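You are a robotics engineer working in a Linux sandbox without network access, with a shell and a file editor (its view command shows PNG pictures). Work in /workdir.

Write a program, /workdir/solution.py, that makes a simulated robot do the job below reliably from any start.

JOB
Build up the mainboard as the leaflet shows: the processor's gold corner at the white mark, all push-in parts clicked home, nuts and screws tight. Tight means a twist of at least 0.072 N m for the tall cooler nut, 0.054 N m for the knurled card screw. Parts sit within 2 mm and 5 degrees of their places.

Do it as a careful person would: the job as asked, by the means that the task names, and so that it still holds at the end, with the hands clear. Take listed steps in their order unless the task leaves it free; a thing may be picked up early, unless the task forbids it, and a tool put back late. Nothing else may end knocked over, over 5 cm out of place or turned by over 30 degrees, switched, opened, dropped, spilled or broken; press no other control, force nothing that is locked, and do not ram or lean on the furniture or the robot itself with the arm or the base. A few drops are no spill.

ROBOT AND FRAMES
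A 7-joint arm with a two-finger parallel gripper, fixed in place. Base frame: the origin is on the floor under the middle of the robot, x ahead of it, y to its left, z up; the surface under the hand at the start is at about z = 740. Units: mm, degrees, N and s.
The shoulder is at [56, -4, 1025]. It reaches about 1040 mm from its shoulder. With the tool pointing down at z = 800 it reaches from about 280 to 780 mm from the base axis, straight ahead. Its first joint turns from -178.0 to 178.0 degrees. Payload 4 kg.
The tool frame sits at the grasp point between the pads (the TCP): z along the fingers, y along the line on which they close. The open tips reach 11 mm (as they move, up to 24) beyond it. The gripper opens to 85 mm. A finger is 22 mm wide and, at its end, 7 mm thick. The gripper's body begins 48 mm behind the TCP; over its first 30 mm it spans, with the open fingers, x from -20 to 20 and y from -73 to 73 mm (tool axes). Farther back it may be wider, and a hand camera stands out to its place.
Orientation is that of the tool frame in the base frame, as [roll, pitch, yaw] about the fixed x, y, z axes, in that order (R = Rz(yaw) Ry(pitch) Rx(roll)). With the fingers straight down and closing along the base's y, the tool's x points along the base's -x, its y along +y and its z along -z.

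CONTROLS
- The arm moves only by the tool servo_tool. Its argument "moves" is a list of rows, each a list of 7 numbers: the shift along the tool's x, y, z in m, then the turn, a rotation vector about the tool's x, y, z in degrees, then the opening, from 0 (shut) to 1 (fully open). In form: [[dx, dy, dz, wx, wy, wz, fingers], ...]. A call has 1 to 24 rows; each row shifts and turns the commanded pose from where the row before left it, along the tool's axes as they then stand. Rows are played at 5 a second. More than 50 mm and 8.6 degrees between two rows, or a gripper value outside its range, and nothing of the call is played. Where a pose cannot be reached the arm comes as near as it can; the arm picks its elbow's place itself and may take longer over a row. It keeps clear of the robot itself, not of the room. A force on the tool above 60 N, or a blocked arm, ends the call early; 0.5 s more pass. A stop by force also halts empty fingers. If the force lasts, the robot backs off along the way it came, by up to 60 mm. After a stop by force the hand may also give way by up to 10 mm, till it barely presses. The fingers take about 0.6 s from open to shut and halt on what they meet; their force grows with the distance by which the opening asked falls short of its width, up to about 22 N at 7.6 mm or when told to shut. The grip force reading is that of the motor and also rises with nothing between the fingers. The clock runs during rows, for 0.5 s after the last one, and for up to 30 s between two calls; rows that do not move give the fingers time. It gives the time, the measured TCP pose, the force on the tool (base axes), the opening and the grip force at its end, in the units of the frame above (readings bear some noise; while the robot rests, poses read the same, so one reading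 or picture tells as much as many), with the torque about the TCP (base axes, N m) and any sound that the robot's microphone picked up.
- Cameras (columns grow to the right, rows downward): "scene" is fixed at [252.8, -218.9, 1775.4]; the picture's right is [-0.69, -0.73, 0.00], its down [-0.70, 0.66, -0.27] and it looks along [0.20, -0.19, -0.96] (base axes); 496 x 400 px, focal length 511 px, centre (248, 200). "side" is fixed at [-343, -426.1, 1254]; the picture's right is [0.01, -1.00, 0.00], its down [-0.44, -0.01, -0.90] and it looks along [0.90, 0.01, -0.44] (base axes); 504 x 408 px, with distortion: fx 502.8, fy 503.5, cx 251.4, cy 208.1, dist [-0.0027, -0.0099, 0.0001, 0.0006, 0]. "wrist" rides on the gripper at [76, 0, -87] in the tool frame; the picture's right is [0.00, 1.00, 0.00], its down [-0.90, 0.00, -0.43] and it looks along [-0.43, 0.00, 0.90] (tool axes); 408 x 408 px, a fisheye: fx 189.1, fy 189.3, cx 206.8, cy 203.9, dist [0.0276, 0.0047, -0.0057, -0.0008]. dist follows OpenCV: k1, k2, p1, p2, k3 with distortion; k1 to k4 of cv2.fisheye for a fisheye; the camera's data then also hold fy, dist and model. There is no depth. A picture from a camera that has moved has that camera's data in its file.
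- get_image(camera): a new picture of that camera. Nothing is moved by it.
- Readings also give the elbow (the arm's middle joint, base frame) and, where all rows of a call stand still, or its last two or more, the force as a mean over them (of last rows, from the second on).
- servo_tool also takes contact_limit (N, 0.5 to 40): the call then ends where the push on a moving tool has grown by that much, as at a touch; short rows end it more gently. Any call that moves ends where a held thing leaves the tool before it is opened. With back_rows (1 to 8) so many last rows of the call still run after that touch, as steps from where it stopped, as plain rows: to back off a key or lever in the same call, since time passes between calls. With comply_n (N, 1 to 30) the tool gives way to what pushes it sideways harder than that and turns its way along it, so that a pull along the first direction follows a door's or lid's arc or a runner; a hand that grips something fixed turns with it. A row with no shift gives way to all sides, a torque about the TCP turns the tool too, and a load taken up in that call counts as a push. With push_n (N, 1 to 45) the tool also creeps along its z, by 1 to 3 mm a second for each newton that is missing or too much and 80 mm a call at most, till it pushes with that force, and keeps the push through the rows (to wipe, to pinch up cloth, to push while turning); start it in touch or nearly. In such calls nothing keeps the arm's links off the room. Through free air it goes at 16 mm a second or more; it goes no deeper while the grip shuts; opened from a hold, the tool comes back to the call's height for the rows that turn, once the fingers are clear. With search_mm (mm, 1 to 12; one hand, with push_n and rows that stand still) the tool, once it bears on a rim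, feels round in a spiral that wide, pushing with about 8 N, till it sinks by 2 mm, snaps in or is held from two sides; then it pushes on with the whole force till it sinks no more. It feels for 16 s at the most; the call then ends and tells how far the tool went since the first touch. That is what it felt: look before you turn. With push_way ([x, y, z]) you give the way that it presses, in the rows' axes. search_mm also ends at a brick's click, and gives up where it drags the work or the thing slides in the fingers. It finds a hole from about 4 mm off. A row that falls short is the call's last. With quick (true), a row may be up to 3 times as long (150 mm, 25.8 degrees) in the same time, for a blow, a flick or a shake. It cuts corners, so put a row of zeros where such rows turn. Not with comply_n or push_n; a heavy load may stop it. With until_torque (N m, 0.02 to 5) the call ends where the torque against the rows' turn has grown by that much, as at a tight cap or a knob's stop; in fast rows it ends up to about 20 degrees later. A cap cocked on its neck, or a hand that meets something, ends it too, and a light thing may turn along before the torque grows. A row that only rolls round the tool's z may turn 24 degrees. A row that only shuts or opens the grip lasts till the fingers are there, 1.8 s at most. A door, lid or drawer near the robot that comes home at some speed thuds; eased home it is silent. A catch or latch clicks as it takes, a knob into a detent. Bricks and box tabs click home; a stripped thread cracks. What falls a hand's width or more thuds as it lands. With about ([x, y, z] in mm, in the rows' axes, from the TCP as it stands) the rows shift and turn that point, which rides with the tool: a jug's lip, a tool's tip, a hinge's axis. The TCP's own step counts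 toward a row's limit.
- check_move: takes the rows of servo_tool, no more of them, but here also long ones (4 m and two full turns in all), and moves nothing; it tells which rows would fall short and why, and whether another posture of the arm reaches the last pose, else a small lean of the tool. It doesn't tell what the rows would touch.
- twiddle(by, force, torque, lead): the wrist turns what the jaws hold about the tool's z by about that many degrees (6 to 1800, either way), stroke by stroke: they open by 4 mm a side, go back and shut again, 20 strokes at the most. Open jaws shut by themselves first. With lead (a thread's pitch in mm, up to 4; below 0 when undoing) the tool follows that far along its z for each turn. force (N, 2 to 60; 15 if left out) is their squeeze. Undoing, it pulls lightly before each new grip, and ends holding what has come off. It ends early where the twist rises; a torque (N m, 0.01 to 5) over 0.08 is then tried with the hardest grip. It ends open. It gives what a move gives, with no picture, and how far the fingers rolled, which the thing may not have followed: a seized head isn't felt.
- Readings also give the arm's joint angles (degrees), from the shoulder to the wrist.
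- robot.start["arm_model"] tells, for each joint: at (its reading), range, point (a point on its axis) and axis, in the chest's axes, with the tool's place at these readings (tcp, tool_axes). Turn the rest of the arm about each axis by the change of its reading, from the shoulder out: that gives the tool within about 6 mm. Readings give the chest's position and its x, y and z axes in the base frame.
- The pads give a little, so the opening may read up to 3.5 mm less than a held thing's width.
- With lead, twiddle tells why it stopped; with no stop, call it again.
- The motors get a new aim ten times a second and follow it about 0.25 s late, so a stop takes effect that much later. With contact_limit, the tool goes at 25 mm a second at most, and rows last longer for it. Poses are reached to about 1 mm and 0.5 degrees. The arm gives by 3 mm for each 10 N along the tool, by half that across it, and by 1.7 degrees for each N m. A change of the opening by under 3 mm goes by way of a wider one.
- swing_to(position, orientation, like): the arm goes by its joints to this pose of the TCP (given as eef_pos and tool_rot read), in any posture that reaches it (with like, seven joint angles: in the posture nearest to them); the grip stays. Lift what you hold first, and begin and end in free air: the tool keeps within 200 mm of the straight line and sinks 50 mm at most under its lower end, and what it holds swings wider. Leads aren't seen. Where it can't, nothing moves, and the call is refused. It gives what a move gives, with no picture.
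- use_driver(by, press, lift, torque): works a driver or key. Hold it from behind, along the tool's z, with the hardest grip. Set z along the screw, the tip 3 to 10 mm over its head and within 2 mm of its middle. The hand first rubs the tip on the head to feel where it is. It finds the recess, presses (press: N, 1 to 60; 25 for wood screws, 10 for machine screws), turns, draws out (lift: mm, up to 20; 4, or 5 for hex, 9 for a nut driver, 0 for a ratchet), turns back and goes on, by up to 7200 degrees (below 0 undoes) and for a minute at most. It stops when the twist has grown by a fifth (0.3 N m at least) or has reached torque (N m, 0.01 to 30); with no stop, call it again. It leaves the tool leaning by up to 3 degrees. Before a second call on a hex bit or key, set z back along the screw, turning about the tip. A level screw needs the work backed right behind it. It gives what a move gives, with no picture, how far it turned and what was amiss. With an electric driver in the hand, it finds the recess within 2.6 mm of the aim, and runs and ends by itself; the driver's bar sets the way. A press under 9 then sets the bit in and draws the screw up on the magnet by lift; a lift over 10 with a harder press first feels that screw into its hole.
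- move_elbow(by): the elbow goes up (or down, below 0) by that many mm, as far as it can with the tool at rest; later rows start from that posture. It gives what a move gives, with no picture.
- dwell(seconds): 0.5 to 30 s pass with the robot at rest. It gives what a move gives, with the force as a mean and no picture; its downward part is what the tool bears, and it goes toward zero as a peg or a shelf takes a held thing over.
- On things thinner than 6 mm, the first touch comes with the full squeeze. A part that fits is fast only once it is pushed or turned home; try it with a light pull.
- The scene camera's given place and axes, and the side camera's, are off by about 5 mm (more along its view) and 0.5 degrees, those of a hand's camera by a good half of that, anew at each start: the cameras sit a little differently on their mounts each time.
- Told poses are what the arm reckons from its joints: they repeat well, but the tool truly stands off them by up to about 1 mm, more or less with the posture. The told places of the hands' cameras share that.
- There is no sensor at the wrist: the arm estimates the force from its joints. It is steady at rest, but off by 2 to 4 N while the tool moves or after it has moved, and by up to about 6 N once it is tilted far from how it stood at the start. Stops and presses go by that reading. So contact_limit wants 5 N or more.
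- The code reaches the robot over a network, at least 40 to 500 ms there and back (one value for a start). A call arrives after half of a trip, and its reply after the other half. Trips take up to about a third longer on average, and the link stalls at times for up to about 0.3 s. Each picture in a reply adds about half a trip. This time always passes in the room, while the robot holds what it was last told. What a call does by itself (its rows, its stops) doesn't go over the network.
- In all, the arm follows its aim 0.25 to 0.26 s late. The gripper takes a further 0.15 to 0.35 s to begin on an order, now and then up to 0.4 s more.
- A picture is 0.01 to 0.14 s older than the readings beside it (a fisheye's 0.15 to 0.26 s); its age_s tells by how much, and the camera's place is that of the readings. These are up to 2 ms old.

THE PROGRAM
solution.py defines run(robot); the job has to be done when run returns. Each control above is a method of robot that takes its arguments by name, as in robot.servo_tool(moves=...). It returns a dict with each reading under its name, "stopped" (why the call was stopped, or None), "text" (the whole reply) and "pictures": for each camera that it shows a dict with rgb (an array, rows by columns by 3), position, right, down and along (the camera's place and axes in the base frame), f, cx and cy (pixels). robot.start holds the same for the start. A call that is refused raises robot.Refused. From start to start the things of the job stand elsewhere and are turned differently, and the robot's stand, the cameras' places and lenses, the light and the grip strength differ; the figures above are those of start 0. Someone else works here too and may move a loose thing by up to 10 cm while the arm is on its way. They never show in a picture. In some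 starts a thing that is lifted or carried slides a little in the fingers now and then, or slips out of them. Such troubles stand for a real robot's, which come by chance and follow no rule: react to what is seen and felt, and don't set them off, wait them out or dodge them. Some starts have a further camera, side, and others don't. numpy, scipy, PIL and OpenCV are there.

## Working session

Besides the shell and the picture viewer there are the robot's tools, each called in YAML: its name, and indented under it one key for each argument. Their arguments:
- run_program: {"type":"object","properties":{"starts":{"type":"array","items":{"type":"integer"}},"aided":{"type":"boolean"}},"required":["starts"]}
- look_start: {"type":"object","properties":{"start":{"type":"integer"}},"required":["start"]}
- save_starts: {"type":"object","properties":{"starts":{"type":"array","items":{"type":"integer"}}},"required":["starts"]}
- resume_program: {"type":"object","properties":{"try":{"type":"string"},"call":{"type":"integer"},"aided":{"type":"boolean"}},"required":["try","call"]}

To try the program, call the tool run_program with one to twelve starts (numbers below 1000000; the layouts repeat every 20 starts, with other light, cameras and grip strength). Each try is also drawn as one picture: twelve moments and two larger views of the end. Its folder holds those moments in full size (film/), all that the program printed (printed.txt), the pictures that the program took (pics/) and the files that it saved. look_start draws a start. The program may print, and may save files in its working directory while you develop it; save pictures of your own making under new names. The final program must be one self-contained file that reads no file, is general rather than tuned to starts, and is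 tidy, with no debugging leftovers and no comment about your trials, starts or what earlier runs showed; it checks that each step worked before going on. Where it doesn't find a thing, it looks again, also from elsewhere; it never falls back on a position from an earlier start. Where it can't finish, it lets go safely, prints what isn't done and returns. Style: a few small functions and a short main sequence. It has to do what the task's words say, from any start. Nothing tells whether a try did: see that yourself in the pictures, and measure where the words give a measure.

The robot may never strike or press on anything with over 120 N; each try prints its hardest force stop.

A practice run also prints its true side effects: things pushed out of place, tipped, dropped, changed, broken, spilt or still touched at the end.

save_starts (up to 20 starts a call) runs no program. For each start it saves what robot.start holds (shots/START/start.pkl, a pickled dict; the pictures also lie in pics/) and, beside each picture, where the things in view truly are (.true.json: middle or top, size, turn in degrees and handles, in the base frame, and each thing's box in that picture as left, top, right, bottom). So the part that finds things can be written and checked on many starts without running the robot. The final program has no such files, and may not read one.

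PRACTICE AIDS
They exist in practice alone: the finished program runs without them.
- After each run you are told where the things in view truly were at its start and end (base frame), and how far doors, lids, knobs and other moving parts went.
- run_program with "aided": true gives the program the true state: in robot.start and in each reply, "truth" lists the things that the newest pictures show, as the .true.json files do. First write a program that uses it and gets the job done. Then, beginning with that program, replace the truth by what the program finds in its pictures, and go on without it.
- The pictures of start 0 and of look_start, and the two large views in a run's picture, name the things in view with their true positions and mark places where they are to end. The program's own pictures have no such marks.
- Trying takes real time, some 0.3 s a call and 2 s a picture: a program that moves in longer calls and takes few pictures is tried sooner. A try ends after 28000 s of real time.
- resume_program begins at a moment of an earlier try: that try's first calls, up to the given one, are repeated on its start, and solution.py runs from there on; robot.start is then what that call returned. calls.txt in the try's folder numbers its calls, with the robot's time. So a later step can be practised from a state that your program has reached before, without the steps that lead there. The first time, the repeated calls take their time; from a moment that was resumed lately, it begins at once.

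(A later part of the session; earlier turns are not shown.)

```bash
cd /workdir; cat src/g_plan.py src/h_act.py
```

```text
# ---------------------------------------------------------------- choosing grasps

@dataclass
class Access:
    """How the hand gets at a part that rests at `frame`.

    It comes along `way`, opened to `opening`, and leaves with the part through the tool poses `out` and then upward."""
    frame: np.ndarray
    grasp: Grasp
    tool: np.ndarray
    opening: float
    way: np.ndarray
    cost: float
    blockers: list
    seat: bool
    out: tuple = ()


class Planner:
    """Finds grasps that suit both where a part is and where it is to go."""

    def __init__(self, world, part, fixed=()):
        self.world, self.part = world, part
        self.obstacles = Obstacles(world.others(part))
        self.movable = np.array([thing.state not in ('', 'seated') and thing not in fixed for thing in self.obstacles.owner])
        touching = self.obstacles.gaps(part, enough=2)
        self.leeway = np.where(touching > -3, touching - 1, -np.inf)

    def rising(self, thing):
        return self.obstacles.gaps(thing, 150 * Z, 6)

    def access(self, frame, grasp, budget=np.inf, seat=False, trapped=False):
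        """The best access with this grasp, if there is one that costs less than the budget."""
        arm, part, best = self.world.arm, self.part.at(frame), None
        tool, strain = arm.eased(frame @ grasp.tool, 0 if seat else 7)
        closed = Thing('hand', hand(round(grasp.width)), tool)
        if strain >= budget or self.obstacles.gaps(closed, enough=1)[~self.movable].min() < -0.3:
            return None
        hit = self.rising(part) < (np.minimum(self.leeway, 0) - 0.5 if frame is self.part.pose else 0.5)
        leaving = self.obstacles.gaps(closed, enough=6) if trapped else self.rising(closed)
        length = 35 if arm.posture(pose(35 * Z) @ tool)[1] < 3 else 20
        ways = [tool[:3, 2] * length] + [-length * Z] * int(-0.999 < tool[2, 2] < -0.5)
        for way, play in itertools.product(ways, (6, 3)):
            opened = Thing('hand', hand(round(min(grasp.width + 2 * play, OPEN))), tool)
            ends = sum(arm.posture(pose(shift) @ tool)[1] for shift in (-way, 20 * Z))
            cost = strain + ends / 6 + (play < 6) + (way is not ways[0]) * 0.3
            if cost >= budget or Obstacles([part]).room(opened, -way, 2) < 1:
                continue
            gaps = np.min([leaving, self.obstacles.gaps(opened, -way, 6), self.rising(opened.at(pose(-way) @ tool))], axis=0)
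            blocked = self.movable & (hit | (gaps < 1))
            blockers, room = list(dict.fromkeys(self.obstacles.owner[blocked])), gaps[~blocked].min()
            cost += 2 / (max(room, 0) + 0.5) + 12 * len(blockers)
            if room > -0.3 and cost < budget:
                best, budget = Access(frame, grasp, tool, grasp.width + 2 * play, way, cost, blockers, seat), cost
        return best

    def best(self, pairs, budget=np.inf, seat=False):
        """Of pairs of a pose and (cost, grasp), the cheapest access and its whole cost."""
        found = None
        for frame, (cost, grasp) in pairs:
            access = cost < budget and self.access(frame, grasp, budget - cost, seat)
            if access:
                found, budget = access, cost + access.cost
        return found, budget

    def escape(self, pick):
        """Grows a random tree of moves till one lets the part rise; gives the tool poses that lead there."""
        closed = Thing('hand', hand(round(pick.grasp.width)), pick.tool)
        limits = [(self.part, self.leeway), (closed, self.obstacles.gaps(closed, enough=2) - 0.5)]

        def free(frame, way):
            change = frame @ inv(pick.frame)
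            return self.world.arm.posture(change @ pick.tool)[1] < 4 and all(
                (self.obstacles.gaps(thing.at(change @ thing.pose), way, 2) >= limit).all() for thing, limit in limits)

        marks, middle = self.part.shape.marks, pose(self.part.shape.centre)
        paths, places = [[pick.frame]], [carry(pick.frame, marks)]
        for _ in range(900):
            aim = nudged(pick.frame @ middle, rng.normal((0, 0, 20), (40, 40, 20)), rng.normal(0, 15, 3)) @ inv(middle)
            distances = norm(np.array(places) - carry(aim, marks), axis=2).max(1)
            path = paths[distances.argmin()]
            steps = between(path[-1], aim, int(distances.min() / 2) + 2)[1:16]
            steps = list(itertools.takewhile(lambda frame: free(frame, 0 * Z), steps))
            if steps:
                paths.append(path + steps[-1:])
                places.append(carry(steps[-1], marks))
                if free(steps[-1], 150 * Z):
                    return [frame @ inv(pick.frame) @ pick.tool for frame in paths[-1][1:]]
        return None

    def picks(self):
        """The accesses to the part where it lies, the best first."""
        part, picks, budget = self.part, [], np.inf
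        trapped = (self.rising(part) < np.minimum(self.leeway, 0) - 0.5)[~self.movable].any()
        for grasp in sorted(part.kind.grasps, key=lambda grasp: grasp.cost):
            pick = grasp.cost < budget and self.access(part.pose, grasp, budget - grasp.cost, trapped=trapped)
            if pick:
                picks.append(pick)
                budget = min(budget, grasp.cost + pick.cost + 6)
        picks.sort(key=lambda pick: pick.grasp.cost + pick.cost)
        if not trapped:
            return picks
        for pick in picks[:8]:
            pick.out = self.escape(pick)
            if pick.out:
                return [pick]
        return []

    def rests(self, count):
        """Places to put the part down: on the table, with an edge over the table's rim, or in the tray's wide holes."""
        world, kind, shape = self.world, self.part.kind, self.part.shape
        left, front = world.table.shape.low[0, :2]
        if kind.name == 'screw':
            yield from (world.furniture['tray'].pose @ pose((x, y, 10), turn * Z)
                        for x, y, _ in PART['nut'].homes[1] for turn in range(0, 360, 20))
        for _ in range(count):
            turn = kind.stances[rng.integers(len(kind.stances) - ('card' in kind.name))]
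            drop = 4.5 * (kind.name == 'screw' and self.part.pose[2, 2] < -0.7)
            frame, place = resting(shape, turn, drop), rng.uniform((left, front), (500, 200))
            if shape.half[0].min() < 1 and rng.random() < 0.8:
                frame = spin(Z, 90 * rng.integers(4) - yaw_of(frame)) @ frame
                frame[:2, 3] = place[0], front - min(15, 0.45 * shape.radius) - carry(frame, shape.corners[0])[:, 1].min()
            else:
                frame = spin(Z, rng.uniform(0, 360)) @ frame
                frame[:2, 3] += np.maximum(place, np.add((left, front), 30 + shape.radius)) - carry(frame, shape.centre)[:2]
            spots = carry(frame, shape.hull)
            if spots[:, 0].min() > left + 5 and abs(spots[:, 0]).min() > 160:
                yield world.table.pose @ frame

    def best_rest(self, firsts, lasts):
        """A rest that one of the first grasps reaches and, if possible, one of the last grasps can fetch the part from."""
        part, found, budget = self.part, None, np.inf
        above = Obstacles([thing for thing in self.world.others(part) if thing is not self.world.table])
        for rest in self.rests(1500):
            room = above.room(part.at(rest), enough=50) if rest[2, 3] < self.world.level + 8 or not part.kind.twist else 50
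            cost = norm(carry(rest, part.shape.centre) - part.centre()) / 150 + (50 - room) / 20
            if room > 8 and cost < budget:
                onward, more = self.best(((rest, last) for last in lasts), min(budget - cost, 10))
                cost += more if onward else 30 - 8 * rest[2, 2]
                put, more = self.best(((rest, first) for first in firsts), min(budget - cost, firsts[0][0] + 11))
                if put and not put.blockers:
                    found, budget = put, cost + more
        return found

    def destination(self, firsts, seat):
        """An access with one of the first grasps to where the part goes next: the seat if possible, or else a rest."""
        kind, steep = self.part.kind, -0.998 if self.part.kind.twist else -0.6
        goals = [seat @ spin(Z, turn) for turn in np.arange(0, 360, kind.repeat) if seat is not None]
        put = self.best(((goal, first) for first in firsts if first[1].tool[2, 2] < steep for goal in goals), seat=True)[0]
        if not put:
            lasts = sorted(((grasp.cost, grasp) for grasp in kind.grasps if grasp.tool[2, 2] < steep), key=lambda last: last[0])
            lasts = [last for last in lasts[:50] if not goals or any(self.access(goal, last[1], 20, True) for goal in goals)]
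            put = self.best_rest(firsts[:30], lasts)
        if not put:
            raise Trouble(f'there is no place to put the {kind.name} down')
        return put

    def plan(self, seat):
        """An access where the part is, and one with the same grasp where it goes next."""
        picks = {pick.grasp: pick for pick in self.picks()}
        if not picks:
            raise Trouble(f'there is no way to grasp the {self.part.name}')
        put = self.destination([(grasp.cost + pick.cost, grasp) for grasp, pick in picks.items()], seat)
        return picks[put.grasp], put


# ---------------------------------------------------------------- moving the parts

def gap_between(shape, first, second):
    return norm(carry(first, shape.marks) - carry(second, shape.marks), axis=1).max()


def bed_down(world, part):
    """Sets a part that lies on the table exactly onto it, and a lying rod's x axis level."""
    frame = part.pose
    if part.shape.rod.all() and abs(frame[2, 2]) < 0.9:
        frame = frame @ spin(Z, np.degrees(np.arctan2(-frame[2, 0], frame[2, 1])))
    height = carry(frame, part.shape.hull)[:, 2].min() - world.level
    part.pose = pose(-height * Z * (height < 1.2)) @ frame


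def pick_up(world, part, pick, wary):
    """Grasps and lifts the part; declines if a last look shows that it lies otherwise than planned."""
    arm = world.arm
    arm.opening = pick.opening
    world.travel(arm.within_reach(pose(30 * Z - pick.way) @ pick.tool))
    if not confirm(world, part, [world.snap()]) and wary:
        raise Trouble(f'the {part.name} is not where it was')
    if gap_between(part.shape, part.pose, pick.frame) > 3:
        return False
    change = part.pose @ inv(pick.frame)
    arm.glide(pose(-pick.way) @ change @ pick.tool)
    arm.correct()
    arrived = arm.glide(change @ pick.tool, contact_limit=9)
    if arrived:
        arm.correct()
        arm.grip(0)
    if not arrived or abs(arm.width - pick.grasp.width) > 3 or arm.width < EMPTY:
        let_go(world, pick)
        raise Trouble(f'the hand missed the {part.name}')
    off = inv(arm.tcp) @ part.pose @ pick.grasp.tool
    world.held, part.state = (part, pose(off[:3, 3] * (X + Z), turn_of(off) * Y) @ inv(pick.grasp.tool)), 'loose'
    for tool in pick.out:
        arm.glide(change @ tool, contact_limit=20)
    arm.glide(pose(20 * Z) @ arm.aim, contact_limit=20)
    return True


def let_go(world, access):
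    arm = world.arm
    arm.grip(access.opening)
    world.held = None
    arm.glide(pose(-access.way) @ arm.aim)


def look_at_held(world, view):
    """Measures how the part sits in the fingers; tells how far it has slid there."""
    (part, in_hand), tcp = world.held, world.arm.tcp
    if world.arm.width < EMPTY:
        raise Trouble(f'the {part.name} is no longer in the hand')
    for slack in ((0.6, 0.3, 0.45, 0.5, 1.5, 0.5), (1.5, 0.3, 4, 0.5, 8, 0.5)):
        part.pose = tcp @ in_hand
        agreement = fit(part, [view], world.others(part), slack, (8, 4, 2, 1.5), tcp[:3, :3])
        slide = gap_between(part.shape, part.pose, tcp @ in_hand)
        if slide < 2 and agreement > 0.2:
            break
    if agreement < 0.2:
        return 0
    world.held = part, inv(tcp) @ part.pose
    return slide


def bring_over(world, put, seat):
    """Carries the part to just over where it goes, choosing anew if it has slid; gives the access as it is now seen."""
    arm, part = world.arm, world.held[0]
    for _ in range(4):
        height = part.kind.depth if put.seat else 4
        world.travel(arm.within_reach(pose((height + 20) * Z) @ put.frame @ inv(world.held[1])))
        view = world.snap()
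        if look_at_held(world, view) < 2.5:
            break
        put = Planner(world, part, world.parts).destination([(0, Grasp(inv(world.held[1]), arm.width, 0))], seat)
    anchor = world.board if put.seat else world.furniture['tray']
    seen = anchor.at(anchor.pose)
    if norm(anchor.centre() - part.centre()) < anchor.shape.radius:
        fit(seen, [view], world.others(anchor), (1, 1, 0.3, 0.05, 0.05, 0.3), (2.5, 1.5))
    put.tool = seen.pose @ inv(anchor.pose) @ put.frame @ inv(world.held[1])
    arm.glide(pose((height + 3) * Z) @ put.tool, contact_limit=8)
    arm.correct()
    return put


def set_down(world, part, put):
    arm = world.arm
    arm.glide(pose(0.3 * Z) @ put.tool, contact_limit=6)
    part.pose = arm.tcp @ world.held[1]
    let_go(world, put)
    if not confirm(world, part, world.look_closely(part)):
        raise Trouble(f'the {part.name} did not stay where it was put')


def press(world, part):
    """Presses a part home with the tips of the shut fingers."""
    arm, top = world.arm, (part.kind.middle, 0, part.shape.high[:2, 2].max())
    touches = [(part.pose, (grasp.cost, grasp)) for grasp in pinches(top, 0, (-3,), (90,), shifts=(0,))]
    touch = Planner(world, part, world.parts).best(touches, seat=True)[0]
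    if touch:
        arm.opening = 0
        world.travel(pose(10 * Z) @ touch.tool)
        arm.correct()
        arm.glide(pose(-6 * Z) @ touch.tool, contact_limit=6)
        for force in (15, 28, 42):
            if not arm.latched:
                arm.push(force)
        arm.glide(pose(20 * Z) @ arm.aim)


def tighten(world, part):
    arm = world.arm
    for _ in range(8):
        arm.read(arm.robot.twiddle(by=720, force=15, torque=1.5 * part.kind.twist, lead=0.7))
        arm.aim = arm.tcp
        if arm.reply['stopped'] or arm.reply['fingers rolled'] < 700:
            return True
    return False


def sits(world, part):
    """Whether close pictures show the part in its seat."""
    views, seen, board = world.look_closely(part), part.at(part.pose), world.board.at(world.board.pose)
    fit(board, views, world.others(world.board), (1, 1, 1, 0.1, 0.1, 0.2), (2.5, 1.5))
    agreement = fit(seen, views, world.others(part), (3, 3, 3, 3, 3, 4))
    off = inv(part.pose) @ world.board.pose @ inv(board.pose) @ seen.pose
    return agreement > 0.25 and norm(off[:3, 3]) < 1.8 and norm(turn_of(off)) < 2.5


def install(world, part, put, seat):
    """Feels the part into its seat, makes it fast and checks that it is."""
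    arm, kind = world.arm, part.kind
    arm.latched, idle = False, arm.force
    arm.glide(pose(-6 * Z) @ put.tool, contact_limit=6)
    if not arm.latched:
        arm.push(kind.click or 8, search_mm=4)
    arm.ease(idle)
    part.pose = seat
    tight = kind.twist and tighten(world, part)
    let_go(world, put)
    if kind.click and not arm.latched:
        press(world, part)
    if not (arm.latched if kind.click else tight if kind.twist else sits(world, part)):
        raise Trouble(f'the {part.name} did not go home')
    part.state = 'seated'


def free_hand(world):
    """Lowers whatever the hand still holds till it touches, opens and rises."""
    arm = world.arm
    arm.settle()
    if world.held:
        part, in_hand = world.held
        if arm.width > EMPTY:
            arm.glide(pose((world.level - carry(arm.tcp @ in_hand, part.shape.hull)[:, 2].min()) * Z) @ arm.aim, contact_limit=6)
        part.pose, world.held = arm.tcp @ in_hand, None
        arm.grip(arm.width + 12)
    arm.glide(world.raised(arm.aim, 100))


def move(world, part, seat, chain=()):
    """Moves the part into its seat, by way of rests where needed; with no seat, just out of the way."""
    mishaps, wary = 0, True
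    for _ in range(16):
        try:
            bed_down(world, part)
            pick, put = Planner(world, part, chain).plan(seat)
            if pick.blockers or put.blockers:
                move(world, (pick.blockers + put.blockers)[0], None, (*chain, part))
            elif pick_up(world, part, pick, wary):
                put, wary = bring_over(world, put, seat), True
                if put.seat:
                    return install(world, part, put, seat)
                set_down(world, part, put)
                if seat is None:
                    return
        except Trouble as trouble:
            mishaps, wary = mishaps + 1, False
            if mishaps > 4:
                raise
            print(f'{trouble}; looking again')
            free_hand(world)
            find_again(world, part)
    raise Trouble(f'the {part.name} could not be brought to its place')


def run(robot):
    world = World(robot)
    try:
        look_round(world)
        for part, (x, y, z, yaw) in zip(world.parts, [seat for kind in PARTS for seat in kind.seats]):
            move(world, part, world.board.pose @ pose((x, y, z), yaw * Z))
    except (Trouble, robot.Refused) as trouble:
        print(f'Stopped: {trouble}. Not done:', ', '.join(part.name for part in world.parts if part.state != 'seated'))
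    free_hand(world)
```

```bash
cd /workdir/w; for f in s1.py s5.py data.py lib.py build.py dev_spy.py dev_layout.py dev_x2.py bench.py; do echo "#### $f"; cat $f; done; cat /tmp/s1.out | cut -c1-250
```

```text
#### s1.py
"""stock benchmark: python3 s1.py FROM TO [seed]"""
from data import *
import lib
from multiprocessing import Pool
def err(t,true):
    if t.pose is None: return 999
    if t.shape.rod.all(): return norm(carry(t.pose,t.shape.marks)-carry(true,t.shape.marks),axis=1).max()
    rep=90 if t.name=='chipset sink' else t.kind.repeat
    return min(gap_between(t.shape,t.pose@spin(Z,a),true) for a in np.arange(0,360,rep))
def go(key):
    D=Data(key); w=D.w; T=D.true(); lib.rng=np.random.default_rng(int(sys.argv[3]) if len(sys.argv)>3 else 0); t0=time.time(); looks=[]
    def look_closely(thing):
        d,i=min((norm(carry(T[p],p.shape.centre)-thing.centre()),i) for i,p in enumerate(w.parts) if ('close',i) in D.tags) if D.tags else (99,0)
        looks.append(thing.name[:3]+'?'*int(d>30))
        return [D.V[k] for k in D.tags['close',i]] if d<30 else []
    w.look_closely=look_closely
    lib.look_over_board=lambda world:(looks.append('BOARD'),[D.V[v[0]] for k,v in D.tags.items() if k[0]=='board'])[1]
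    try: take_stock(w,D.V[:15] if D.tags else D.V[:11])
    except Trouble as e: looks.append(str(e))
    out=[]; conf=[]
    for i,p in enumerate(w.parts):
        if D.tags.get(('hover',i)):
            j=D.tags['hover',i][0]; q=min((q for q in w.parts if q.name==p.name),key=lambda q:err(q,T[p])); b,st=q.pose,q.state
            if q.state=='loose':
                lib.bed_down(w,q); b=q.pose; vv=q.views; res=[]
                for a in range(4):
                    q.pose=pose(carry(spin(Z,a*90+20),(12+15*a,0,0)))@b; res.append((confirm(w,q,[D.V[j]]),q.info))
                q.pose=b
            else: res=[]
            ok=confirm(w,q,[D.V[j]]); b2=q.pose; info=q.info; confirm(w,q,[D.V[j]])
            conf.append((q.name,ok,info,gap_between(q.shape,b,b2),gap_between(q.shape,b2,q.pose),err(q,T[p]),res))
    pickle.dump(conf,open(f'/tmp/conf_{key}.pkl','wb'))
    for t in T:
        e=min(err(t,T[o]) for o in T if o.name==t.name)
        if e>3 and t.state!='home': out.append(f'{t.name[:7]}:{e:.0f}(m{1000*t.mark:.0f})')
    pickle.dump([(t.name,t.pose,t.mark,getattr(t,'info',0),min(err(t,T[o]) for o in T if o.name==t.name)) for t in T],open(f'/tmp/stock_{key}.pkl','wb'))
    return f'{key[-2:]} {time.time()-t0:.0f}s '+' '.join(out)+'   | '+' '.join(l for l in looks if len(l)>3)+f' ({len(looks)})'
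if __name__=='__main__':
    keys=KEYS[int(sys.argv[1]):int(sys.argv[2])]
    with Pool(2,maxtasksperchild=1) as p:
        for r in p.imap(go,keys): print(r,flush=True)
#### s5.py
from data import *
M={}
for f in sorted(glob.glob('/tmp/stock_*.pkl')):
    for name,p,m,info,e in load(f):
        if m: M.setdefault(name,[]).append((m,e,f[-6:-4],info))
for name,L in M.items():
    L.sort(); print(name,'median %.0f'%(1000*L[len(L)//2][0]),' '.join(f'{k}:{1000*m:.0f}'+(f'E{e:.0f}' if e>3 else '') for m,e,k,i in L[:5]))

M={}
for f in sorted(glob.glob('/tmp/conf_*.pkl')):
    if '68' in f: continue
    for c in load(f): M.setdefault(c[0],[]).append((f[-6:-4],*c))
for name,L in M.items():
    I=np.array([c[3] for c in L]); F=[(c[0],np.round(r[1],2)) for c in L for r in c[7] if r[0]]
    print(name,'q',np.sort(I[:,0])[:3],'g',np.sort(I[:,1])[:3],'moved',np.sort([c[4] for c in L])[-3:],'again',np.sort([c[5] for c in L])[-2:],'NO',[c[0] for c in L if not c[2]],'falsepos',len(F),F[:3])
#### data.py
"""all recorded surveys: Data(key) -> w (uncalibrated), V (views), n (layout), tags"""
from bench import *
import sv
KEYS=['013_start%d'%n for n in range(60,72)]+['014_start%d'%n for n in range(72,80)]+RUNS+['sv%d'%n for n in range(20)]
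class Data:
    def __init__(s,key,cal=True):
        s.key=key; s.tags={}
        if key[:2]=='sv':
            s.n=int(key[2:]); s.w,s.V=sv.loadsv(s.n); s.truth=None
        else:
            s.n=int(key.split('start')[1])%20; R=Rec(key); s.w=w=R.w; w.mount=np.eye(4); s.R=R
            e=R.pick('stock'); m=len(e[0]['shots']) if e else len(R.d['shots'])
            first=R.d['shots'][0][0]; w.gain=guess_gain(cv2.imdecode(first['rgb'],1)); s.V=[R.view(i) for i in range(m)]
            if not e: s.tags=dict(R.E[-1]['tags'])
            w.board.pose=None
        if cal:
            c=load('/workdir/w/cal52.pkl')[key]; w=s.w; w.mount,w.board.pose,w.gain=c['mount'],c['board'],c['gain']; w.level=w.board.pose[2,3]
            w.table.shape=Shape(('wood',False,*c['table']),step=20); w.table.pose=c['tablepose']; w.leaflet.pose=c['leaflet']
            for v in s.V: v.correct(w.mount,w.gain)
    def true(s):
        R=sv.refs(s.n); out={}
        for t in [*s.w.furniture.values(),*s.w.parts]:
            r=next(r for r in R if r.name==t.name); R.remove(r); out[t]=r.pose
        return out
def first_board(w,view):
    spots=w.spots(w.arm.shoulder,900); finder=Finder(BOARD,[view],[])
    w.board.pose=finder.climb(finder.guesses(spots,[pose(w.level*Z)]),(30,30,0,0,0,15))[0]; return fit(w.board,[view],[],(10,10,5,.5,.5,3))
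#### lib.py
import glob,pickle,sys,time
for _f in sorted(glob.glob('/workdir/src/[a-y]_*.py')): exec(compile(open(_f).read(),_f,'exec'))
from cam import save
from mos import tile
from truth import things as truth_things
np.set_printoptions(precision=2,suppress=True,linewidth=170)
def load(f): return pickle.load(open(f,'rb'))
def mkview(p):
    t,R=p['tcp']; T=pose(t); T[:3,:3]=R
    return View(p,Thing('hand',hand(round(p['grip'])),T),Lens(p),np.eye(4),(1,1.09,1.23))
def draw(view,things,centre,w,px=400,others=(),hand=True):
    centre=np.asarray(centre,float)
    d=unit(centre-view.eye); up=-view.pose[:3,1]; ex=unit(np.cross(d,up)); ey=np.cross(ex,d)
    u,v=np.meshgrid((np.arange(px)+.5)/px*w-w/2,w/2-(np.arange(px)+.5)/px*w)
    im=sample(view.image,view.project(centre+u[...,None]*ex+v[...,None]*ey))
    im=(255*(im/255).clip(0,1)**.75).astype(np.uint8)
    for t in things:
        e=find_edges(view,t,[o for o in [*things,*others] if o is not t],1.5)
        r=e.points-view.eye; r=r*(norm(centre-view.eye)/(r@d))[:,None]+view.eye-centre
        wt=e.match(np.zeros(len(r)),.7)[1] if len(r) else []
        for q,k in zip(r,wt):
            cv2.circle(im,(int((q@ex/w+.5)*px),int((.5-q@ey/w)*px)),1,(0,255,0) if k>.3 else (255,0,255),-1)
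    return im
def over(view,things,scale=1):
    im=cv2.resize((255*(view.image/255).clip(0,1)**.75).astype(np.uint8)[:320],None,fx=scale,fy=scale,interpolation=cv2.INTER_CUBIC)
    for t in things:
        e=find_edges(view,t,[o for o in things if o is not t],1.5)
        wt=e.match(np.zeros(len(e.points)),.7)[1] if len(e.points) else []
        for q,k in zip(((view.project(e.points)+.5)*scale).astype(int),wt):
            if q[1]<len(im): im[q[1],q[0]]=(0,255,0) if k>.3 else (255,0,255)
    return im
def label(im,t): cv2.putText(im,str(t),(3,14),0,.5,(255,255,0)); return im
def near(V,Xp,n=4):
    o=[(norm(Xp-v.eye),i) for i,v in enumerate(V) if norm(v.project(np.array(Xp,float))-[206,204])<175 and (v.project(np.array(Xp,float))[1]<220 or abs(v.project(np.array(Xp,float))[0]-200)<45 and v.project(np.array(Xp,float))[1]<290)]
    return [V[i] for _,i in sorted(o)[:n]]
def fitdims(thing,views,others,sig=3,reaches=(5,3,2,1.5),show=True,hand=True):
    """frees every solid's bounds; pose stays"""
    sh=thing.shape; names=list(PAINTS); M=len(sh.low); lo,hi=sh.low.copy(),sh.high.copy(); drift=np.zeros(6*M)
    for reach in reaches:
        s=Shape(*[(names[p],r,l,h) for p,r,l,h in zip(sh.paint,sh.rod,lo,hi)],step=sh.step); t=Thing('',s,thing.pose)
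        E=[find_edges(v,t,[*others]+[v.hand]*hand,reach) for v in views]; SL=[]
        for e in E:
            f=((carry(inv(t.pose),e.points)-s.low[e.solid])/(2*s.half[e.solid])); g=e.slope@t.pose[:3,:3]
            J=np.zeros((len(f),M,6)); J[np.arange(len(f)),e.solid]=np.c_[g*(1-f),g*f]; SL.append(J.reshape(len(f),6*M))
        K=np.eye(6*M)/sig**2
        for m in range(M):
            if s.half[m,2]<.2:
                a=np.zeros(6*M);a[6*m+2]=1;a[6*m+5]=-1;K+=np.outer(a,a)*1e4
            if s.rod[m]:
                a=np.zeros(6*M);a[6*m+np.array([0,3,1,4])]=[-1,1,1,-1];K+=np.outer(a,a)*1e4
        c,w=solve(E,SL,K,drift,reach); drift+=c; c=c.reshape(M,6); lo+=c[:,:3]; hi+=c[:,3:]; hi=np.maximum(hi,lo+.05)
    A=np.vstack(SL); sd=np.sqrt(np.diag(inv(A.T*w@A/.49+K))).reshape(M,6)
    if show:
        print(thing.name,'q',w.mean().round(2))
        for m in range(M):
            f=lambda v,k:('%.1f'%v)+('?' if sd[m,k]>.3 else '')
            print(' ',m,names[sh.paint[m]],'rod' if sh.rod[m] else '', ' | '.join(f(lo[m,k],k)+' '+f(hi[m,k],k+3) for k in range(3)))
    return Thing(thing.name,Shape(*[(names[p],r,l,h) for p,r,l,h in zip(sh.paint,sh.rod,lo,hi)],step=sh.step),thing.pose)
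def P(x,y,z,yaw): return pose((x,y,z),(0,0,yaw))
class Fake:
    def __init__(s,n): s.start=load(f'/workdir/shots/{n}/start.pkl')
#### build.py
import glob,sys
src=''.join(open(f).read() for f in sorted(glob.glob('/workdir/src/[a-y]_*.py')))
for f in sys.argv[1:]: src+='\n\n'+open(f).read()
open('/workdir/solution.py','w').write(src.rstrip()+'\n')
#### dev_spy.py
import pickle,time,traceback
LOG=open('log.txt','w'); EVENTS=[]
np.set_printoptions(precision=1,suppress=True,linewidth=200)
def log(*a): print(*a,file=LOG,flush=True)
class Spy:
    def __init__(s,robot): s.robot=robot; s.start=robot.start; s.Refused=robot.Refused; s.last=robot.start; s.shots=[]; s.n=0; s.world=None
    def __getattr__(s,name):
        def call(**k):
            r=getattr(s.robot,name)(**k); s.n+=1
            if name=='get_image':
                s.shots.append(({a:(cv2.imencode('.png',b)[1] if a=='rgb' else b) for a,b in r['pictures']['wrist'].items()},{k:v for k,v in s.last.items() if k not in('pictures','arm_model','truth')},r.get('truth')))
                log(f'   #{s.n} picture {len(s.shots)-1}')
            else:
                s.last=r; w=s.world; p=np.array(r['eef_pos'])
                if w and w.board.pose is not None: p=carry(inv(w.board.pose),p)
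                t=' | '.join(l for l in r['text'].split('\n') if l.split(':')[0] not in('clock','eef_pos','tool_rot','ft_force','torque','grip_width','gripper_force','joint angles','elbow','chest position','chest axes','mean force',"joints allow a turn about the tool's z of",'truth'))
                t=t.replace("the force on the tool changed by as much as was asked; the commanded pose now lies on the row's line, as far along as the tool got",'contact')
                log(f"   #{s.n} t{r['clock']:.0f} {name} {len(k.get('moves',[]))}",{a:b for a,b in k.items() if a not in('moves','position','orientation','like','seconds','push_way')} or '',p,'F',np.array(r['ft_force']),'Tz',r['torque'][2],'w',r['grip_width'],'j3 %.0f'%r['joint angles'][2],t[:500])
            return r
        return call
SPY=None
def snapshot(tag,part,n=1,**k):
    w=SPY.world; EVENTS.append(dict(tag=tag,name=part.name,pose=part.pose,shots=list(range(len(SPY.shots)-n,len(SPY.shots))),things=[(t.name,t.pose,t.state) for t in w.things],**k))
def wrap(name):
    def deco(g):
        f=globals()[name]; globals()[name]=lambda *a,**k:g(f,*a,**k)
    return deco
def onboard(v): return SPY.world.board.pose[:3,:3].T@v
@wrap('confirm')
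def _(f,world,part,views):
    b=part.pose; r=f(world,part,views)
    t=part.at(part.pose); q=fit(t,views,world.others(part),(.01,)*6,(1.5,)); g,c=Finder(part.shape,views,world.others(part)).rate(part.pose[None])
    log(f'confirm {part.name} {r} q{q:.2f} gain{g[0]/(c[0]+1e-9):.2f} moved',onboard(part.centre()-part.at(b).centre()),turn_of(part.pose@inv(b))); snapshot('confirm',part,len(views),before=b,ok=r); return r
@wrap('look_at_held')
def _(f,world,view):
    part,before=world.held
    try: r=f(world,view)
    finally: snapshot('held',part,before=before)
    log(f'held {part.name} slide {r:.1f}',carry(world.held[1],part.shape.centre)-carry(before,part.shape.centre),turn_of(world.held[1]@inv(before))); return r
@wrap('sits')
def _(f,world,part):
    r=f(world,part); log('sits',part.name,r); snapshot('sits',part,2); return r
@wrap('take_stock')
def _(f,world,views,*a):
    f(world,views,*a); snapshot('stock',world.board,len(SPY.shots)); log('stock; cpu %.0f'%time.process_time())
@wrap('find_again')
def _(f,world,part):
    log('TROUBLE',part.name); n=len(SPY.shots); f(world,part); snapshot('again',part,len(SPY.shots)-n); log('found',part.name,carry(inv(world.board.pose),part.centre()),part.pose[2,:3].round(2).tolist())
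@wrap('install')
def _(f,world,part,put,seat):
    log('INSTALL',part.name,'seat tool at',carry(inv(world.board.pose),put.tool[:3,3]),'z',onboard(put.tool[:3,2]).round(2).tolist()); f(world,part,put,seat); log('DONE',part.name,'t%.0f'%SPY.last['clock'])
_plan=Planner.plan
def plan(self,seats):
    t0=time.process_time(); pick,put=_plan(self,seats); B=inv(self.world.board.pose)
    log(f'PLAN {self.part.name}',carry(B,self.part.centre()),'up',self.part.pose[2,:3].round(2).tolist(),'->','seat' if put.seat else carry(B@put.frame,self.part.shape.centre),f'cost {pick.grasp.cost:.1f}+{pick.cost:.1f}+{put.cost:.1f} w{pick.grasp.width:.1f} z',(B@pick.tool)[:3,2].round(2).tolist(),'out',len(pick.out),[b.name for b in pick.blockers+put.blockers],f'cpu {time.process_time()-t0:.0f}')
    return pick,put
Planner.plan=plan
_world=World.__init__
def _init(self,robot): _world(self,robot); robot.world=self
World.__init__=_init
def dump():
    w=SPY.world
    pickle.dump(dict(shots=SPY.shots,events=EVENTS,mount=w.mount,gain=w.gain,table=(w.table.shape.low,w.table.shape.high) if w.table.shape else None,things=[(t.name,t.pose,t.state) for t in w.things],start={k:v for k,v in SPY.start.items()}),open('rec.pkl','wb'))
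@wrap('run')
def _(f,robot):
    global SPY
    SPY=Spy(robot)
    try: f(SPY)
    except Exception: print(traceback.format_exc()[-600:])
    log('cpu',time.process_time()); dump()
#### dev_layout.py
def layout(w): return int(norm(np.array([[232, -521, 677, -290], [105, -576, 549, -306], [84, -539, 548, -310], [59, -573, 479, -306], [92, -616, 514, -341], [125, -487, 550, -237], [168, -578, 620, -307], [197, -557, 621, -305], [126, -556, 563, -320], [40, -583, 479, -307], [149, -492, 585, -201], [125, -486, 551, -250], [105, -586, 533, -304], [214, -467, 656, -200], [99, -583, 537, -303], [83, -632, 549, -377], [119, -582, 550, -306], [196, -561, 658, -316], [91, -521, 515, -270], [191, -470, 655, -199]])-np.r_[w.furniture['tray'].pose[:2,3],w.furniture['stand'].pose[:2,3]],axis=1).argmin())
#### dev_x2.py
@wrap('move')
def _(f,world,part,seats,chain=()):
    if chain or seats is None: return f(world,part,seats,chain)
    names=('processor','processor sink','nut','fan','beeper','memory card') if layout(world) in(2,5,17,7,13) else ('coin cell','network card','graphics card','screw')
    if part.name not in names: return
    try: f(world,part,seats)
    except Trouble as e: print('GAVE UP',e); log('GAVE UP',e); free_hand(world)
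@wrap('tighten')
def _(f,world,part):
    arm=world.arm
    if part.name=='screw':
        log('own turn'); arm.play([[0,0,0,0,0,12,0]]*5,push_n=5); arm.aim=arm.tcp; arm.settle(); a=arm.aim
        log('pull'); arm.glide(pose(2.5*Z)@a); arm.settle(); arm.glide(a)
    r=f(world,part); log('tightened',r,{k:v for k,v in arm.reply.items() if k not in('text','truth','pictures')})
    log('torque test'); arm.grip(0); arm.settle(); log(arm.reply['torque'])
    arm.play([[0,0,0,0,0,2,0]]*15,until_torque=1.5*part.kind.twist); log(arm.reply['torque']); arm.settle(); log(arm.reply['torque']); return r
@wrap('install')
def _(f,world,part,put,seat):
    f(world,part,put,seat)
    if part.kind.click or part.kind.twist: sits(world,part)
#### bench.py
from rv import *
NAME={'processor sink':'processor heat sink','nut':'tall cooler nut','fan':'small cooler fan','chipset sink':'square chipset heat sink','regulator sink':'long regulator heat sink','memory card':'long memory card','screw':'knurled card screw'}
def true_centre(R,i,t):
    c=[np.array(x['centre']) for x in R.d['shots'][i][2] or [] if x['name']==NAME.get(t.name,t.name)]
    return min(c,key=lambda c:norm(c-t.centre())) if c else np.full(3,np.nan)
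RUNS=['012_start%d'%n for n in (40,41,42,43,45,46,47,49,50,53,55,57)]
60 87s    |  (11)
61 72s tray:4(m553) beeper:12(m21)   |  (11)
62 76s stand:544(m24) rack:512(m90) beeper:270(m14) chipset:4(m203) nut:360(m12) screw:129(m12)   | nut? scr? bee? nut? nut? (14)
63 74s    | bee? (12)
64 53s    | gra? (12)
65 54s network:3(m87)   |  (11)
```

```bash
cd /workdir/w; cat ins.py; cat fake.py; python3 ins.py 012 2>&1 | cut -c1-200 | head -80
```

```text
import re,sys,glob
import numpy as np
for f in sorted(glob.glob(f'/workdir/runs/{sys.argv[1]}*/log.txt')):
    L=open(f).read().split('\n')
    for i,l in enumerate(L):
        m=re.match(r'INSTALL (.*) seat tool at \[(.*?)\] z \[(.*)\]',l)
        if m and (len(sys.argv)<3 or re.search(sys.argv[2],m[1])):
            t=np.array(m[2].split(),float); out=[]
            for k in L[i+1:]:
                if not k.startswith('   #'): out.append(k[:12]); break
                mm=re.match(r'\s+#\d+ t(\d+) (\w+) \d+ (\{.*?\})? ?\[(.*?)\] F \[(.*?)\] Tz \S+ w (\S+) j3 \S+ ?(.*)',k)
                if mm and (mm[3] or 'heard' in k) and mm[2]!='twiddle':
                    d=np.array(mm[4].split(),float)-t
                    out.append(f"{'P'+re.search(r'push_n.: ([0-9]+)',mm[3])[1]+'s'*('search' in mm[3]) if mm[3] and 'push' in mm[3] else 'T' if mm[3] else ''}({d[0]:.1f},{d[1]:.1f},{d[2]:.1f})F{float(mm[5].split()[2]):.0f}"+''.join('*'+s for s in re.findall('snap|pop|thud|left the',mm[7])))
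            print(f[-12:-8],m[1][:9],'tilt%.0f'%np.degrees(np.arccos(-float(m[3].split(',')[2]))),' '.join(out))
"""kinematic stand-in for dry runs: python3 fake.py LAYOUT [slip=name,name] [dev files]"""
import sys,os,glob,pickle,time
os.makedirs('/tmp/fk%s'%sys.argv[1],exist_ok=True); os.chdir('/tmp/fk%s'%sys.argv[1]); sys.path.insert(0,'/workdir/w')
from pl import *
import lib
class Refused(Exception): pass
class Robot:
    Refused=Refused
    def __init__(s,n,slips=(),moves=()):
        s.T=mkworld(n); s.start=dict(Fake(n).start); s.pic=s.start['pictures']['wrist']; s.arm=s.T.arm; s.tcp=s.arm.tcp; s.q=np.array(s.start['joint angles']); s.w=85.; s.held=None; s.t=0; s.slips=list(slips); s.moves=list(moves); s.r=np.random.default_rng(n); s.dist=0
        s.cam=inv(s.tcp)@View(s.pic,None,s.T.lens,np.eye(4),(1,1,1)).told; s.turned=0; s.hits=set()
        for p in s.T.parts: bed_down(s.T,p)
        s.T.leaflet.shape=Shape(box('white', -210, 210, 0, 2, 0, 300), box('white', -214, 214, 2, 130, -4, 300), step=6)
    def reply(s,stopped=None,text='',**k):
        return dict({'stopped':stopped,'text':text,'clock':s.t,'eef_pos':s.tcp[:3,3].tolist(),'tool_rot':Rotation.from_matrix(s.tcp[:3,:3]).as_euler('xyz',degrees=True).tolist(),'ft_force':[0,0,0],'torque':[0,0,0],'grip_width':s.w,'joint angles':s.q.tolist()},**k)
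    def seat(s,p):
        for x,y,z,yaw in p.kind.seats:
            S=s.T.board.pose@P(x,y,z,yaw); d=(p.pose-S)[:3,3]
            if norm(d[:2])<4 and p.pose[2,2]>.99 and d[2]<p.kind.depth+4: return S,d
        return None,None
    def check(s):
        p=s.held and s.held[0]; O=Obstacles(s.T.others(p))
        for t in [Thing('hand',hand(round(s.w)),s.tcp)]+([p] if p and s.seat(p)[0] is None else []):
            g=O.gaps(t,enough=0)
            if g.min()<-1 and (t.name,O.owner[g.argmin()].name) not in s.hits and not(t.name=='hand' and s.w<1):
                s.hits.add((t.name,O.owner[g.argmin()].name)); print(f'   !! t{s.t:.0f} {t.name} in {O.owner[g.argmin()].name}{g.argmin()-list(O.owner).index(O.owner[g.argmin()])} by {-g.min():.1f} tcp',carry(inv(s.T.board.pose),s.tcp[:3,3]))
    def put(s,tool):
        q=s.arm.posture(tool)[0]
        if q is None:
            wr=norm(tool[:3,3]-WRIST*tool[:3,2]-s.arm.shoulder)
            if wr>734: print('   !! out of reach',wr); return False
        else: s.q=q
        if s.held: s.dist+=norm((tool-s.tcp)[:2,3]); s.held[0].pose=tool@s.held[1]
        s.tcp=tool; return True
    def drop(s,p,rad=40):
        for k in range(200):
            f=spin(Z,s.r.uniform(0,360))@resting(p.shape,p.kind.stances[s.r.integers(max(1,len(p.kind.stances)-('card' in p.name)))],s.T.level)
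            f[:2,3]+=p.centre()[:2]+s.r.normal(0,rad+k,2)-carry(f,p.shape.centre)[:2]; c=carry(inv(s.T.board.pose),carry(f,p.shape.centre))
            if Obstacles(s.T.others(p,s.T.table)).room(p.at(f))>3 and c[0]>-380 and c[1]>-200 and c[1]<200 and c[0]<400: break
        p.pose=f; print(f'   ** {p.name} now at',c,f[2,:3])
    def slip(s):
        if s.held and s.held[0].name in s.slips and s.dist>60:
            p=s.held[0]; s.slips.remove(p.name); s.drop(p); s.held=None; s.w=0; return True
    def fingers(s,want):
        if s.held:
            if want>s.w+1: 
                p=s.held[0]; s.held=None; S,d=s.seat(p)
                if S is not None: print(f'   t{s.t:.0f} {p.name} released at',s.T.board.pose[:3,:3].T@d,'tilt %.1f'%np.degrees(np.arccos(min(1,p.pose[2,2]))),'yaw %.1f'%((yaw_of(inv(S)@p.pose)+p.kind.repeat/2)%p.kind.repeat-p.kind.repeat/2)); p.pose=S@spin(Z,yaw_of(inv(S)@p.pose))
                else:
                    h=carry(p.pose,p.shape.hull)[:,2].min()-s.T.level; print(f'   t{s.t:.0f} {p.name} put down {h:.1f} over the table',p.pose[2,:3])
                    if h<8: p.pose=pose(-h*Z)@p.pose
            else: return
        if want<s.w:
            for p in s.T.parts:
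                L=carry(inv(s.tcp)@p.pose,np.vstack([p.shape.skin()[0],p.shape.rims()[:,:3]])); e=tip(min(s.w,20+want))
                for _ in range(2):
                    m=(abs(L[:,0])<11)&(L[:,2]<e)&(L[:,2]>e-37)&(abs(L[:,1])<s.w/2)
                    if m.any(): e=tip(np.ptp(L[m,1]))
                if m.sum()>1 and np.ptp(L[m,1])>want:
                    s.w=np.ptp(L[m,1]); s.held=p,pose(-Y*(L[m,1].max()+L[m,1].min())/2)@inv(s.tcp)@p.pose; s.dist=0; s.turned=0; s.snapped=False; return
        s.w=want
    def servo_tool(s,moves,contact_limit=None,push_n=None,**k):
        assert 1<=len(moves)<=24; s.t+=.7; text=''
        if s.moves and not s.held and s.t>150:
            p=next(p for p in s.T.parts if p.name==s.moves[0])
            if norm((p.centre()-s.tcp[:3,3])[:2])<150: s.moves.pop(0); s.drop(p)
        for r in moves:
            assert norm(r[:3])<=.05 and (norm(r[3:6])<=8.6 or norm(r[:5])==0 and abs(r[5])<=24) and 0<=r[6]<=1 and all(type(a) in(int,float) for a in r),r
            s.t+=.2; s.fingers(r[6]*85); end=s.tcp@pose(np.array(r[:3])*1000,r[3:6])
            for tool in between(s.tcp,end,int(norm(r[:3])*1000/(.5 if contact_limit else 15))+2)[1:]:
                down=tool[2,3]<s.tcp[2,3]-.01
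                if not s.put(tool): return s.reply()
                if s.slip(): return s.reply('the held thing left the tool')
                if contact_limit and down:
                    if s.held:
                        p=s.held[0]; S,d=s.seat(p)
                        if S is not None and d[2]<0: return s.reply('force','heard: snap' if 0<p.kind.click<20 else '')
                        if S is None and carry(p.pose,p.shape.hull)[:,2].min()<s.T.level-.3: return s.reply('force')
                    elif s.w<1 and Obstacles(s.T.parts).room(Thing('',hand(0),s.tcp))<0: return s.reply('force')
                if not contact_limit: s.check()
            s.check()
        if push_n and push_n>25: text='heard: snap'
        return s.reply(text=text)
    def swing_to(s,position,orientation,like):
        T=pose(position); T[:3,:3]=Rotation.from_euler('xyz',orientation,degrees=True).as_matrix(); s.t+=abs(s.q-like).max()/20+1
        for q in np.linspace(s.q,like,30):
            s.put(s.arm.tool_at(q)); s.check()
            if s.slip(): return s.reply('the held thing left the tool')
        s.put(T); return s.reply()
    def dwell(s,seconds): s.t+=seconds+.3; return s.reply()
    def twiddle(s,by,**k):
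        s.t+=58; s.turned+=by; w=s.w
        for a in range(-120,121,20):
            T=s.tcp; s.tcp=T@spin(Z,a); s.check(); s.tcp=T
        s.fingers(w+8 if s.held else w); return s.reply(**{'fingers rolled':by if s.turned<1000 else 200})
    def get_image(s,camera):
        C=s.tcp@s.cam; p=dict(s.pic,position=C[:3,3],right=C[:3,0],down=C[:3,1],along=C[:3,2]); H=Thing('hand',hand(round(s.w)),s.tcp)
        v=View(p,H,s.T.lens,s.T.mount,(1,1,1)); dep,paint=v.render(s.T.others()); col=np.array([c[1] for c in PAINTS.values()],np.float32)[paint]
        pts=np.zeros((len(dep),3)); pts[s.T.lens.free]=s.T.lens.rays@v.pose[:3,:3].T; pts=(pts*dep[:,None]).reshape(408,408,3)
        nrm=unit(np.cross(np.gradient(pts,axis=0),np.gradient(pts,axis=1))).reshape(-1,3); col*=(.72+.33*abs(nrm@unit(np.array([.2,.3,1]))))[:,None]; col[dep==0]=30
        col[(paint==1)&(dep>600)]=(150,148,140)
        col=col.reshape(408,408,3); pad=Thing('',PADS,s.tcp)
        im=cv2.GaussianBlur(col,(0,0),.7)+s.r.normal(0,2,col.shape); p['rgb']=im.clip(0,255).astype(np.uint8); s.t+=.4
        return {'pictures':{'wrist':p}}
if __name__=='__main__':
    opt=dict(a.split('=') for a in sys.argv[2:] if '=' in a); f=lambda k:[x.replace('_',' ') for x in opt.get(k,'').split(',') if x]
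    R=Robot(int(sys.argv[1]),f('slip'),f('move'))
    for a in sys.argv[2:]:
        if a.endswith('.py'): exec(compile(open('/workdir/w/'+a).read(),a,'exec'),lib.__dict__)
    t0=time.time(); lib.run(R); print('sim %.0f s, real %.0f s'%(R.t,time.time()-t0))
rt40 coin cell tilt0 T(0.7,0.0,-1.6)F1*snap DONE coin ce
rt40 graphics  tilt14 T(-0.1,0.6,8.3)F2 P24s(0.1,-2.0,7.5)F8 T(5.6,3.3,31.5)F3 P15(5.4,4.0,30.9)F16 P28(4.7,4.3,30.5)F29 P42(4.5,4.6,30.1)F44 TROUBLE grap
rt40 screw tilt0 T(0.6,-1.0,5.1)F-2 P8s(0.3,-0.2,1.1)F9 own turn
rt41 coin cell tilt0 T(-0.1,0.1,-0.9)F3*snap DONE coin ce
rt41 network c tilt0 T(0.2,0.1,7.0)F0*snap DONE network
rt41 graphics  tilt11 T(-0.2,0.2,1.7)F1 P24s(-0.6,-1.1,-0.2)F1*snap DONE graphic
rt41 screw tilt0 T(0.5,0.1,6.7)F1 P8s(-0.2,-0.8,4.3)F2 own turn
rt41 screw tilt0 T(0.0,-0.6,5.6)F1 P8s(0.0,-1.0,5.1)F-1 own turn
rt42 processor tilt0 T(0.5,-0.2,0.4)F-0 P8s(0.5,0.5,-0.4)F1 sits process
rt42 beeper tilt0 T(-0.9,-0.6,-1.2)F-1*snap DONE beeper 
rt42 memory ca tilt0 T(-0.6,-0.3,9.0)F-2 P24s(-0.2,0.1,-0.5)F-2*snap DONE memory 
rt42 memory ca tilt0 T(0.0,0.2,7.6)F-6 P24s(-0.1,0.6,-0.9)F-2*snap DONE memory 
rt42 memory ca tilt11 T(-0.3,0.1,4.8)F-3 P24s(-1.0,-1.1,1.6)F8 TROUBLE memo
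rt42 memory ca tilt11 T(-0.2,0.1,1.7)F-1 P24s(-6.2,2.5,0.2)F10 TROUBLE memo
rt42 processor tilt0 T(0.2,0.7,0.5)F0 P8s(-0.9,-0.4,-0.1)F4 sits process
rt42 nut tilt0 T(0.0,0.4,4.4)F-2 P8s(0.0,1.0,3.3)F7 tightened Tr
rt42 nut tilt0 T(-0.7,0.0,3.6)F-0 P8s(-0.9,-0.2,3.4)F-2 tightened Tr
rt42 fan tilt0 T(-1.1,-0.1,-0.5)F-1*snap DONE fan t14
rt43 coin cell tilt0 T(1.4,-0.2,-2.0)F3 P10s(1.4,0.0,-2.8)F0*snap DONE coin ce
rt45 processor tilt0 T(0.0,0.3,0.2)F1 P8s(-3.6,2.4,2.2)F9 sits process
rt45 beeper tilt11 T(-0.3,-0.4,0.7)F1 P10s(-0.6,-0.9,-0.2)F0*snap DONE beeper 
rt45 memory ca tilt0 T(-0.8,-0.1,7.2)F-4 P24s(0.0,-1.3,-0.1)F1*snap DONE memory 
rt45 memory ca tilt0 T(-0.7,0.0,9.9)F1 P24s(0.0,0.3,-0.5)F2*snap DONE memory 
rt45 memory ca tilt0 T(-0.4,-0.2,6.3)F-4 P24s(-0.1,-2.1,-0.6)F1*snap DONE memory 
rt45 processor tilt0 T(-0.2,0.1,0.7)F-2 P8s(0.0,-1.3,0.2)F-2 sits process
rt45 nut tilt0 T(0.1,0.0,4.6)F0 P8s(-0.1,-0.1,4.1)F1 tightened Tr
rt45 nut tilt0 T(0.7,0.5,5.6)F0 P8s(0.8,0.4,4.7)F5 tightened Tr
rt45 fan tilt0 T(0.4,-0.9,-0.2)F0*snap DONE fan t10
rt46 coin cell tilt0 T(-0.9,-0.3,-0.6)F2*snap DONE coin ce
rt47 processor tilt0 T(0.1,0.1,0.2)F1 P8s(0.7,-0.8,0.1)F11 sits process
rt47 beeper tilt11 T(-0.5,-0.5,0.0)F-2*snap DONE beeper 
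rt47 memory ca tilt11 T(0.1,0.4,9.4)F0 P24s(-0.7,0.2,-0.8)F1*snap DONE memory 
rt47 memory ca tilt14 T(-0.7,0.4,6.4)F-3 P24s(-1.4,-0.6,1.2)F-2 T(2.4,0.2,14.4)F1 P15(3.3,1.4,11.8)F14*snap DONE memory 
rt47 memory ca tilt11 T(-0.3,0.1,9.0)F0 P24s(-0.1,0.7,-1.3)F1*snap DONE memory 
rt47 processor tilt0 T(-0.5,0.6,0.1)F0 P8s(-0.9,-1.5,0.3)F-2 sits process
rt47 nut tilt0 T(-0.3,0.1,3.9)F1 P8s(-0.5,-0.3,3.3)F2 tightened Tr
rt47 nut tilt0 T(-0.2,0.0,3.8)F2 P8s(-0.5,-0.1,2.2)F8 tightened Tr
rt47 fan tilt0 T(-0.5,-0.6,-0.9)F0*snap DONE fan t13
rt49 coin cell tilt0 T(0.7,-0.3,-1.3)F1*snap DONE coin ce
rt49 network c tilt14 T(0.0,-0.2,2.6)F-2*snap DONE network
rt49 graphics  tilt30 T(-0.2,-0.1,13.5)F1 P24s(0.3,-1.3,13.5)F4 TROUBLE grap
rt49 graphics  tilt14 T(0.3,0.5,0.4)F-2 P24s(0.2,-1.2,-1.1)F-2*snap DONE graphic
rt49 screw tilt0 T(-0.6,-0.9,4.4)F2 P8s(-0.9,-0.8,3.4)F8 own turn
rt49 screw tilt0 T(-0.5,-1.3,4.2)F0 P8s(-0.5,-1.7,3.9)F-1 own turn
rt50 coin cell tilt0 T(0.8,0.2,-1.6)F1*snap DONE coin ce
rt50 screw tilt0 T(-0.7,-1.2,3.8)F0 P8s(-0.6,-1.6,3.4)F-1 own turn
rt53 processor tilt0 T(-0.5,0.4,0.2)F3 P8s(-0.5,0.3,0.1)F8 sits process
rt53 beeper tilt0 T(0.2,-0.1,-0.1)F1*snap DONE beeper 
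rt53 memory ca tilt0 T(0.0,0.3,10.6)F1 P24s(-0.2,0.6,-0.2)F3*snap DONE memory 
rt53 memory ca tilt0 T(-0.2,0.1,7.1)F0 P24s(-0.7,0.6,2.9)F8 T(0.5,0.1,18.0)F4 P15(0.2,1.5,17.1)F14 P28(0.4,1.6,13.7)F26*snap DONE memory 
rt53 memory ca tilt0 T(-0.1,-0.1,6.4)F-2 P24s(-0.2,-0.3,2.8)F8 T(-0.5,0.0,17.6)F0 P15(-0.7,2.1,16.8)F14 P28(-0.5,2.1,12.8)F29*snap DONE memory 
rt53 processor tilt0 T(0.1,0.4,1.0)F0 P8s(-0.6,0.4,-0.3)F9 sits process
rt53 nut tilt0 T(0.5,0.5,4.1)F4 P8s(0.5,0.3,2.5)F8 tightened Tr
rt53 fan tilt0 T(-0.7,0.2,-0.9)F3*snap DONE fan t14
rt55 coin cell tilt8 T(-0.6,0.3,1.4)F0*snap DONE coin ce
rt55 network c tilt28 T(1.0,0.2,2.5)F2 P24s(1.3,-1.7,1.8)F1*snap DONE network
rt55 screw tilt0 T(0.0,0.1,6.8)F-1 P8s(-4.5,-1.1,1.9)F1 own turn
```

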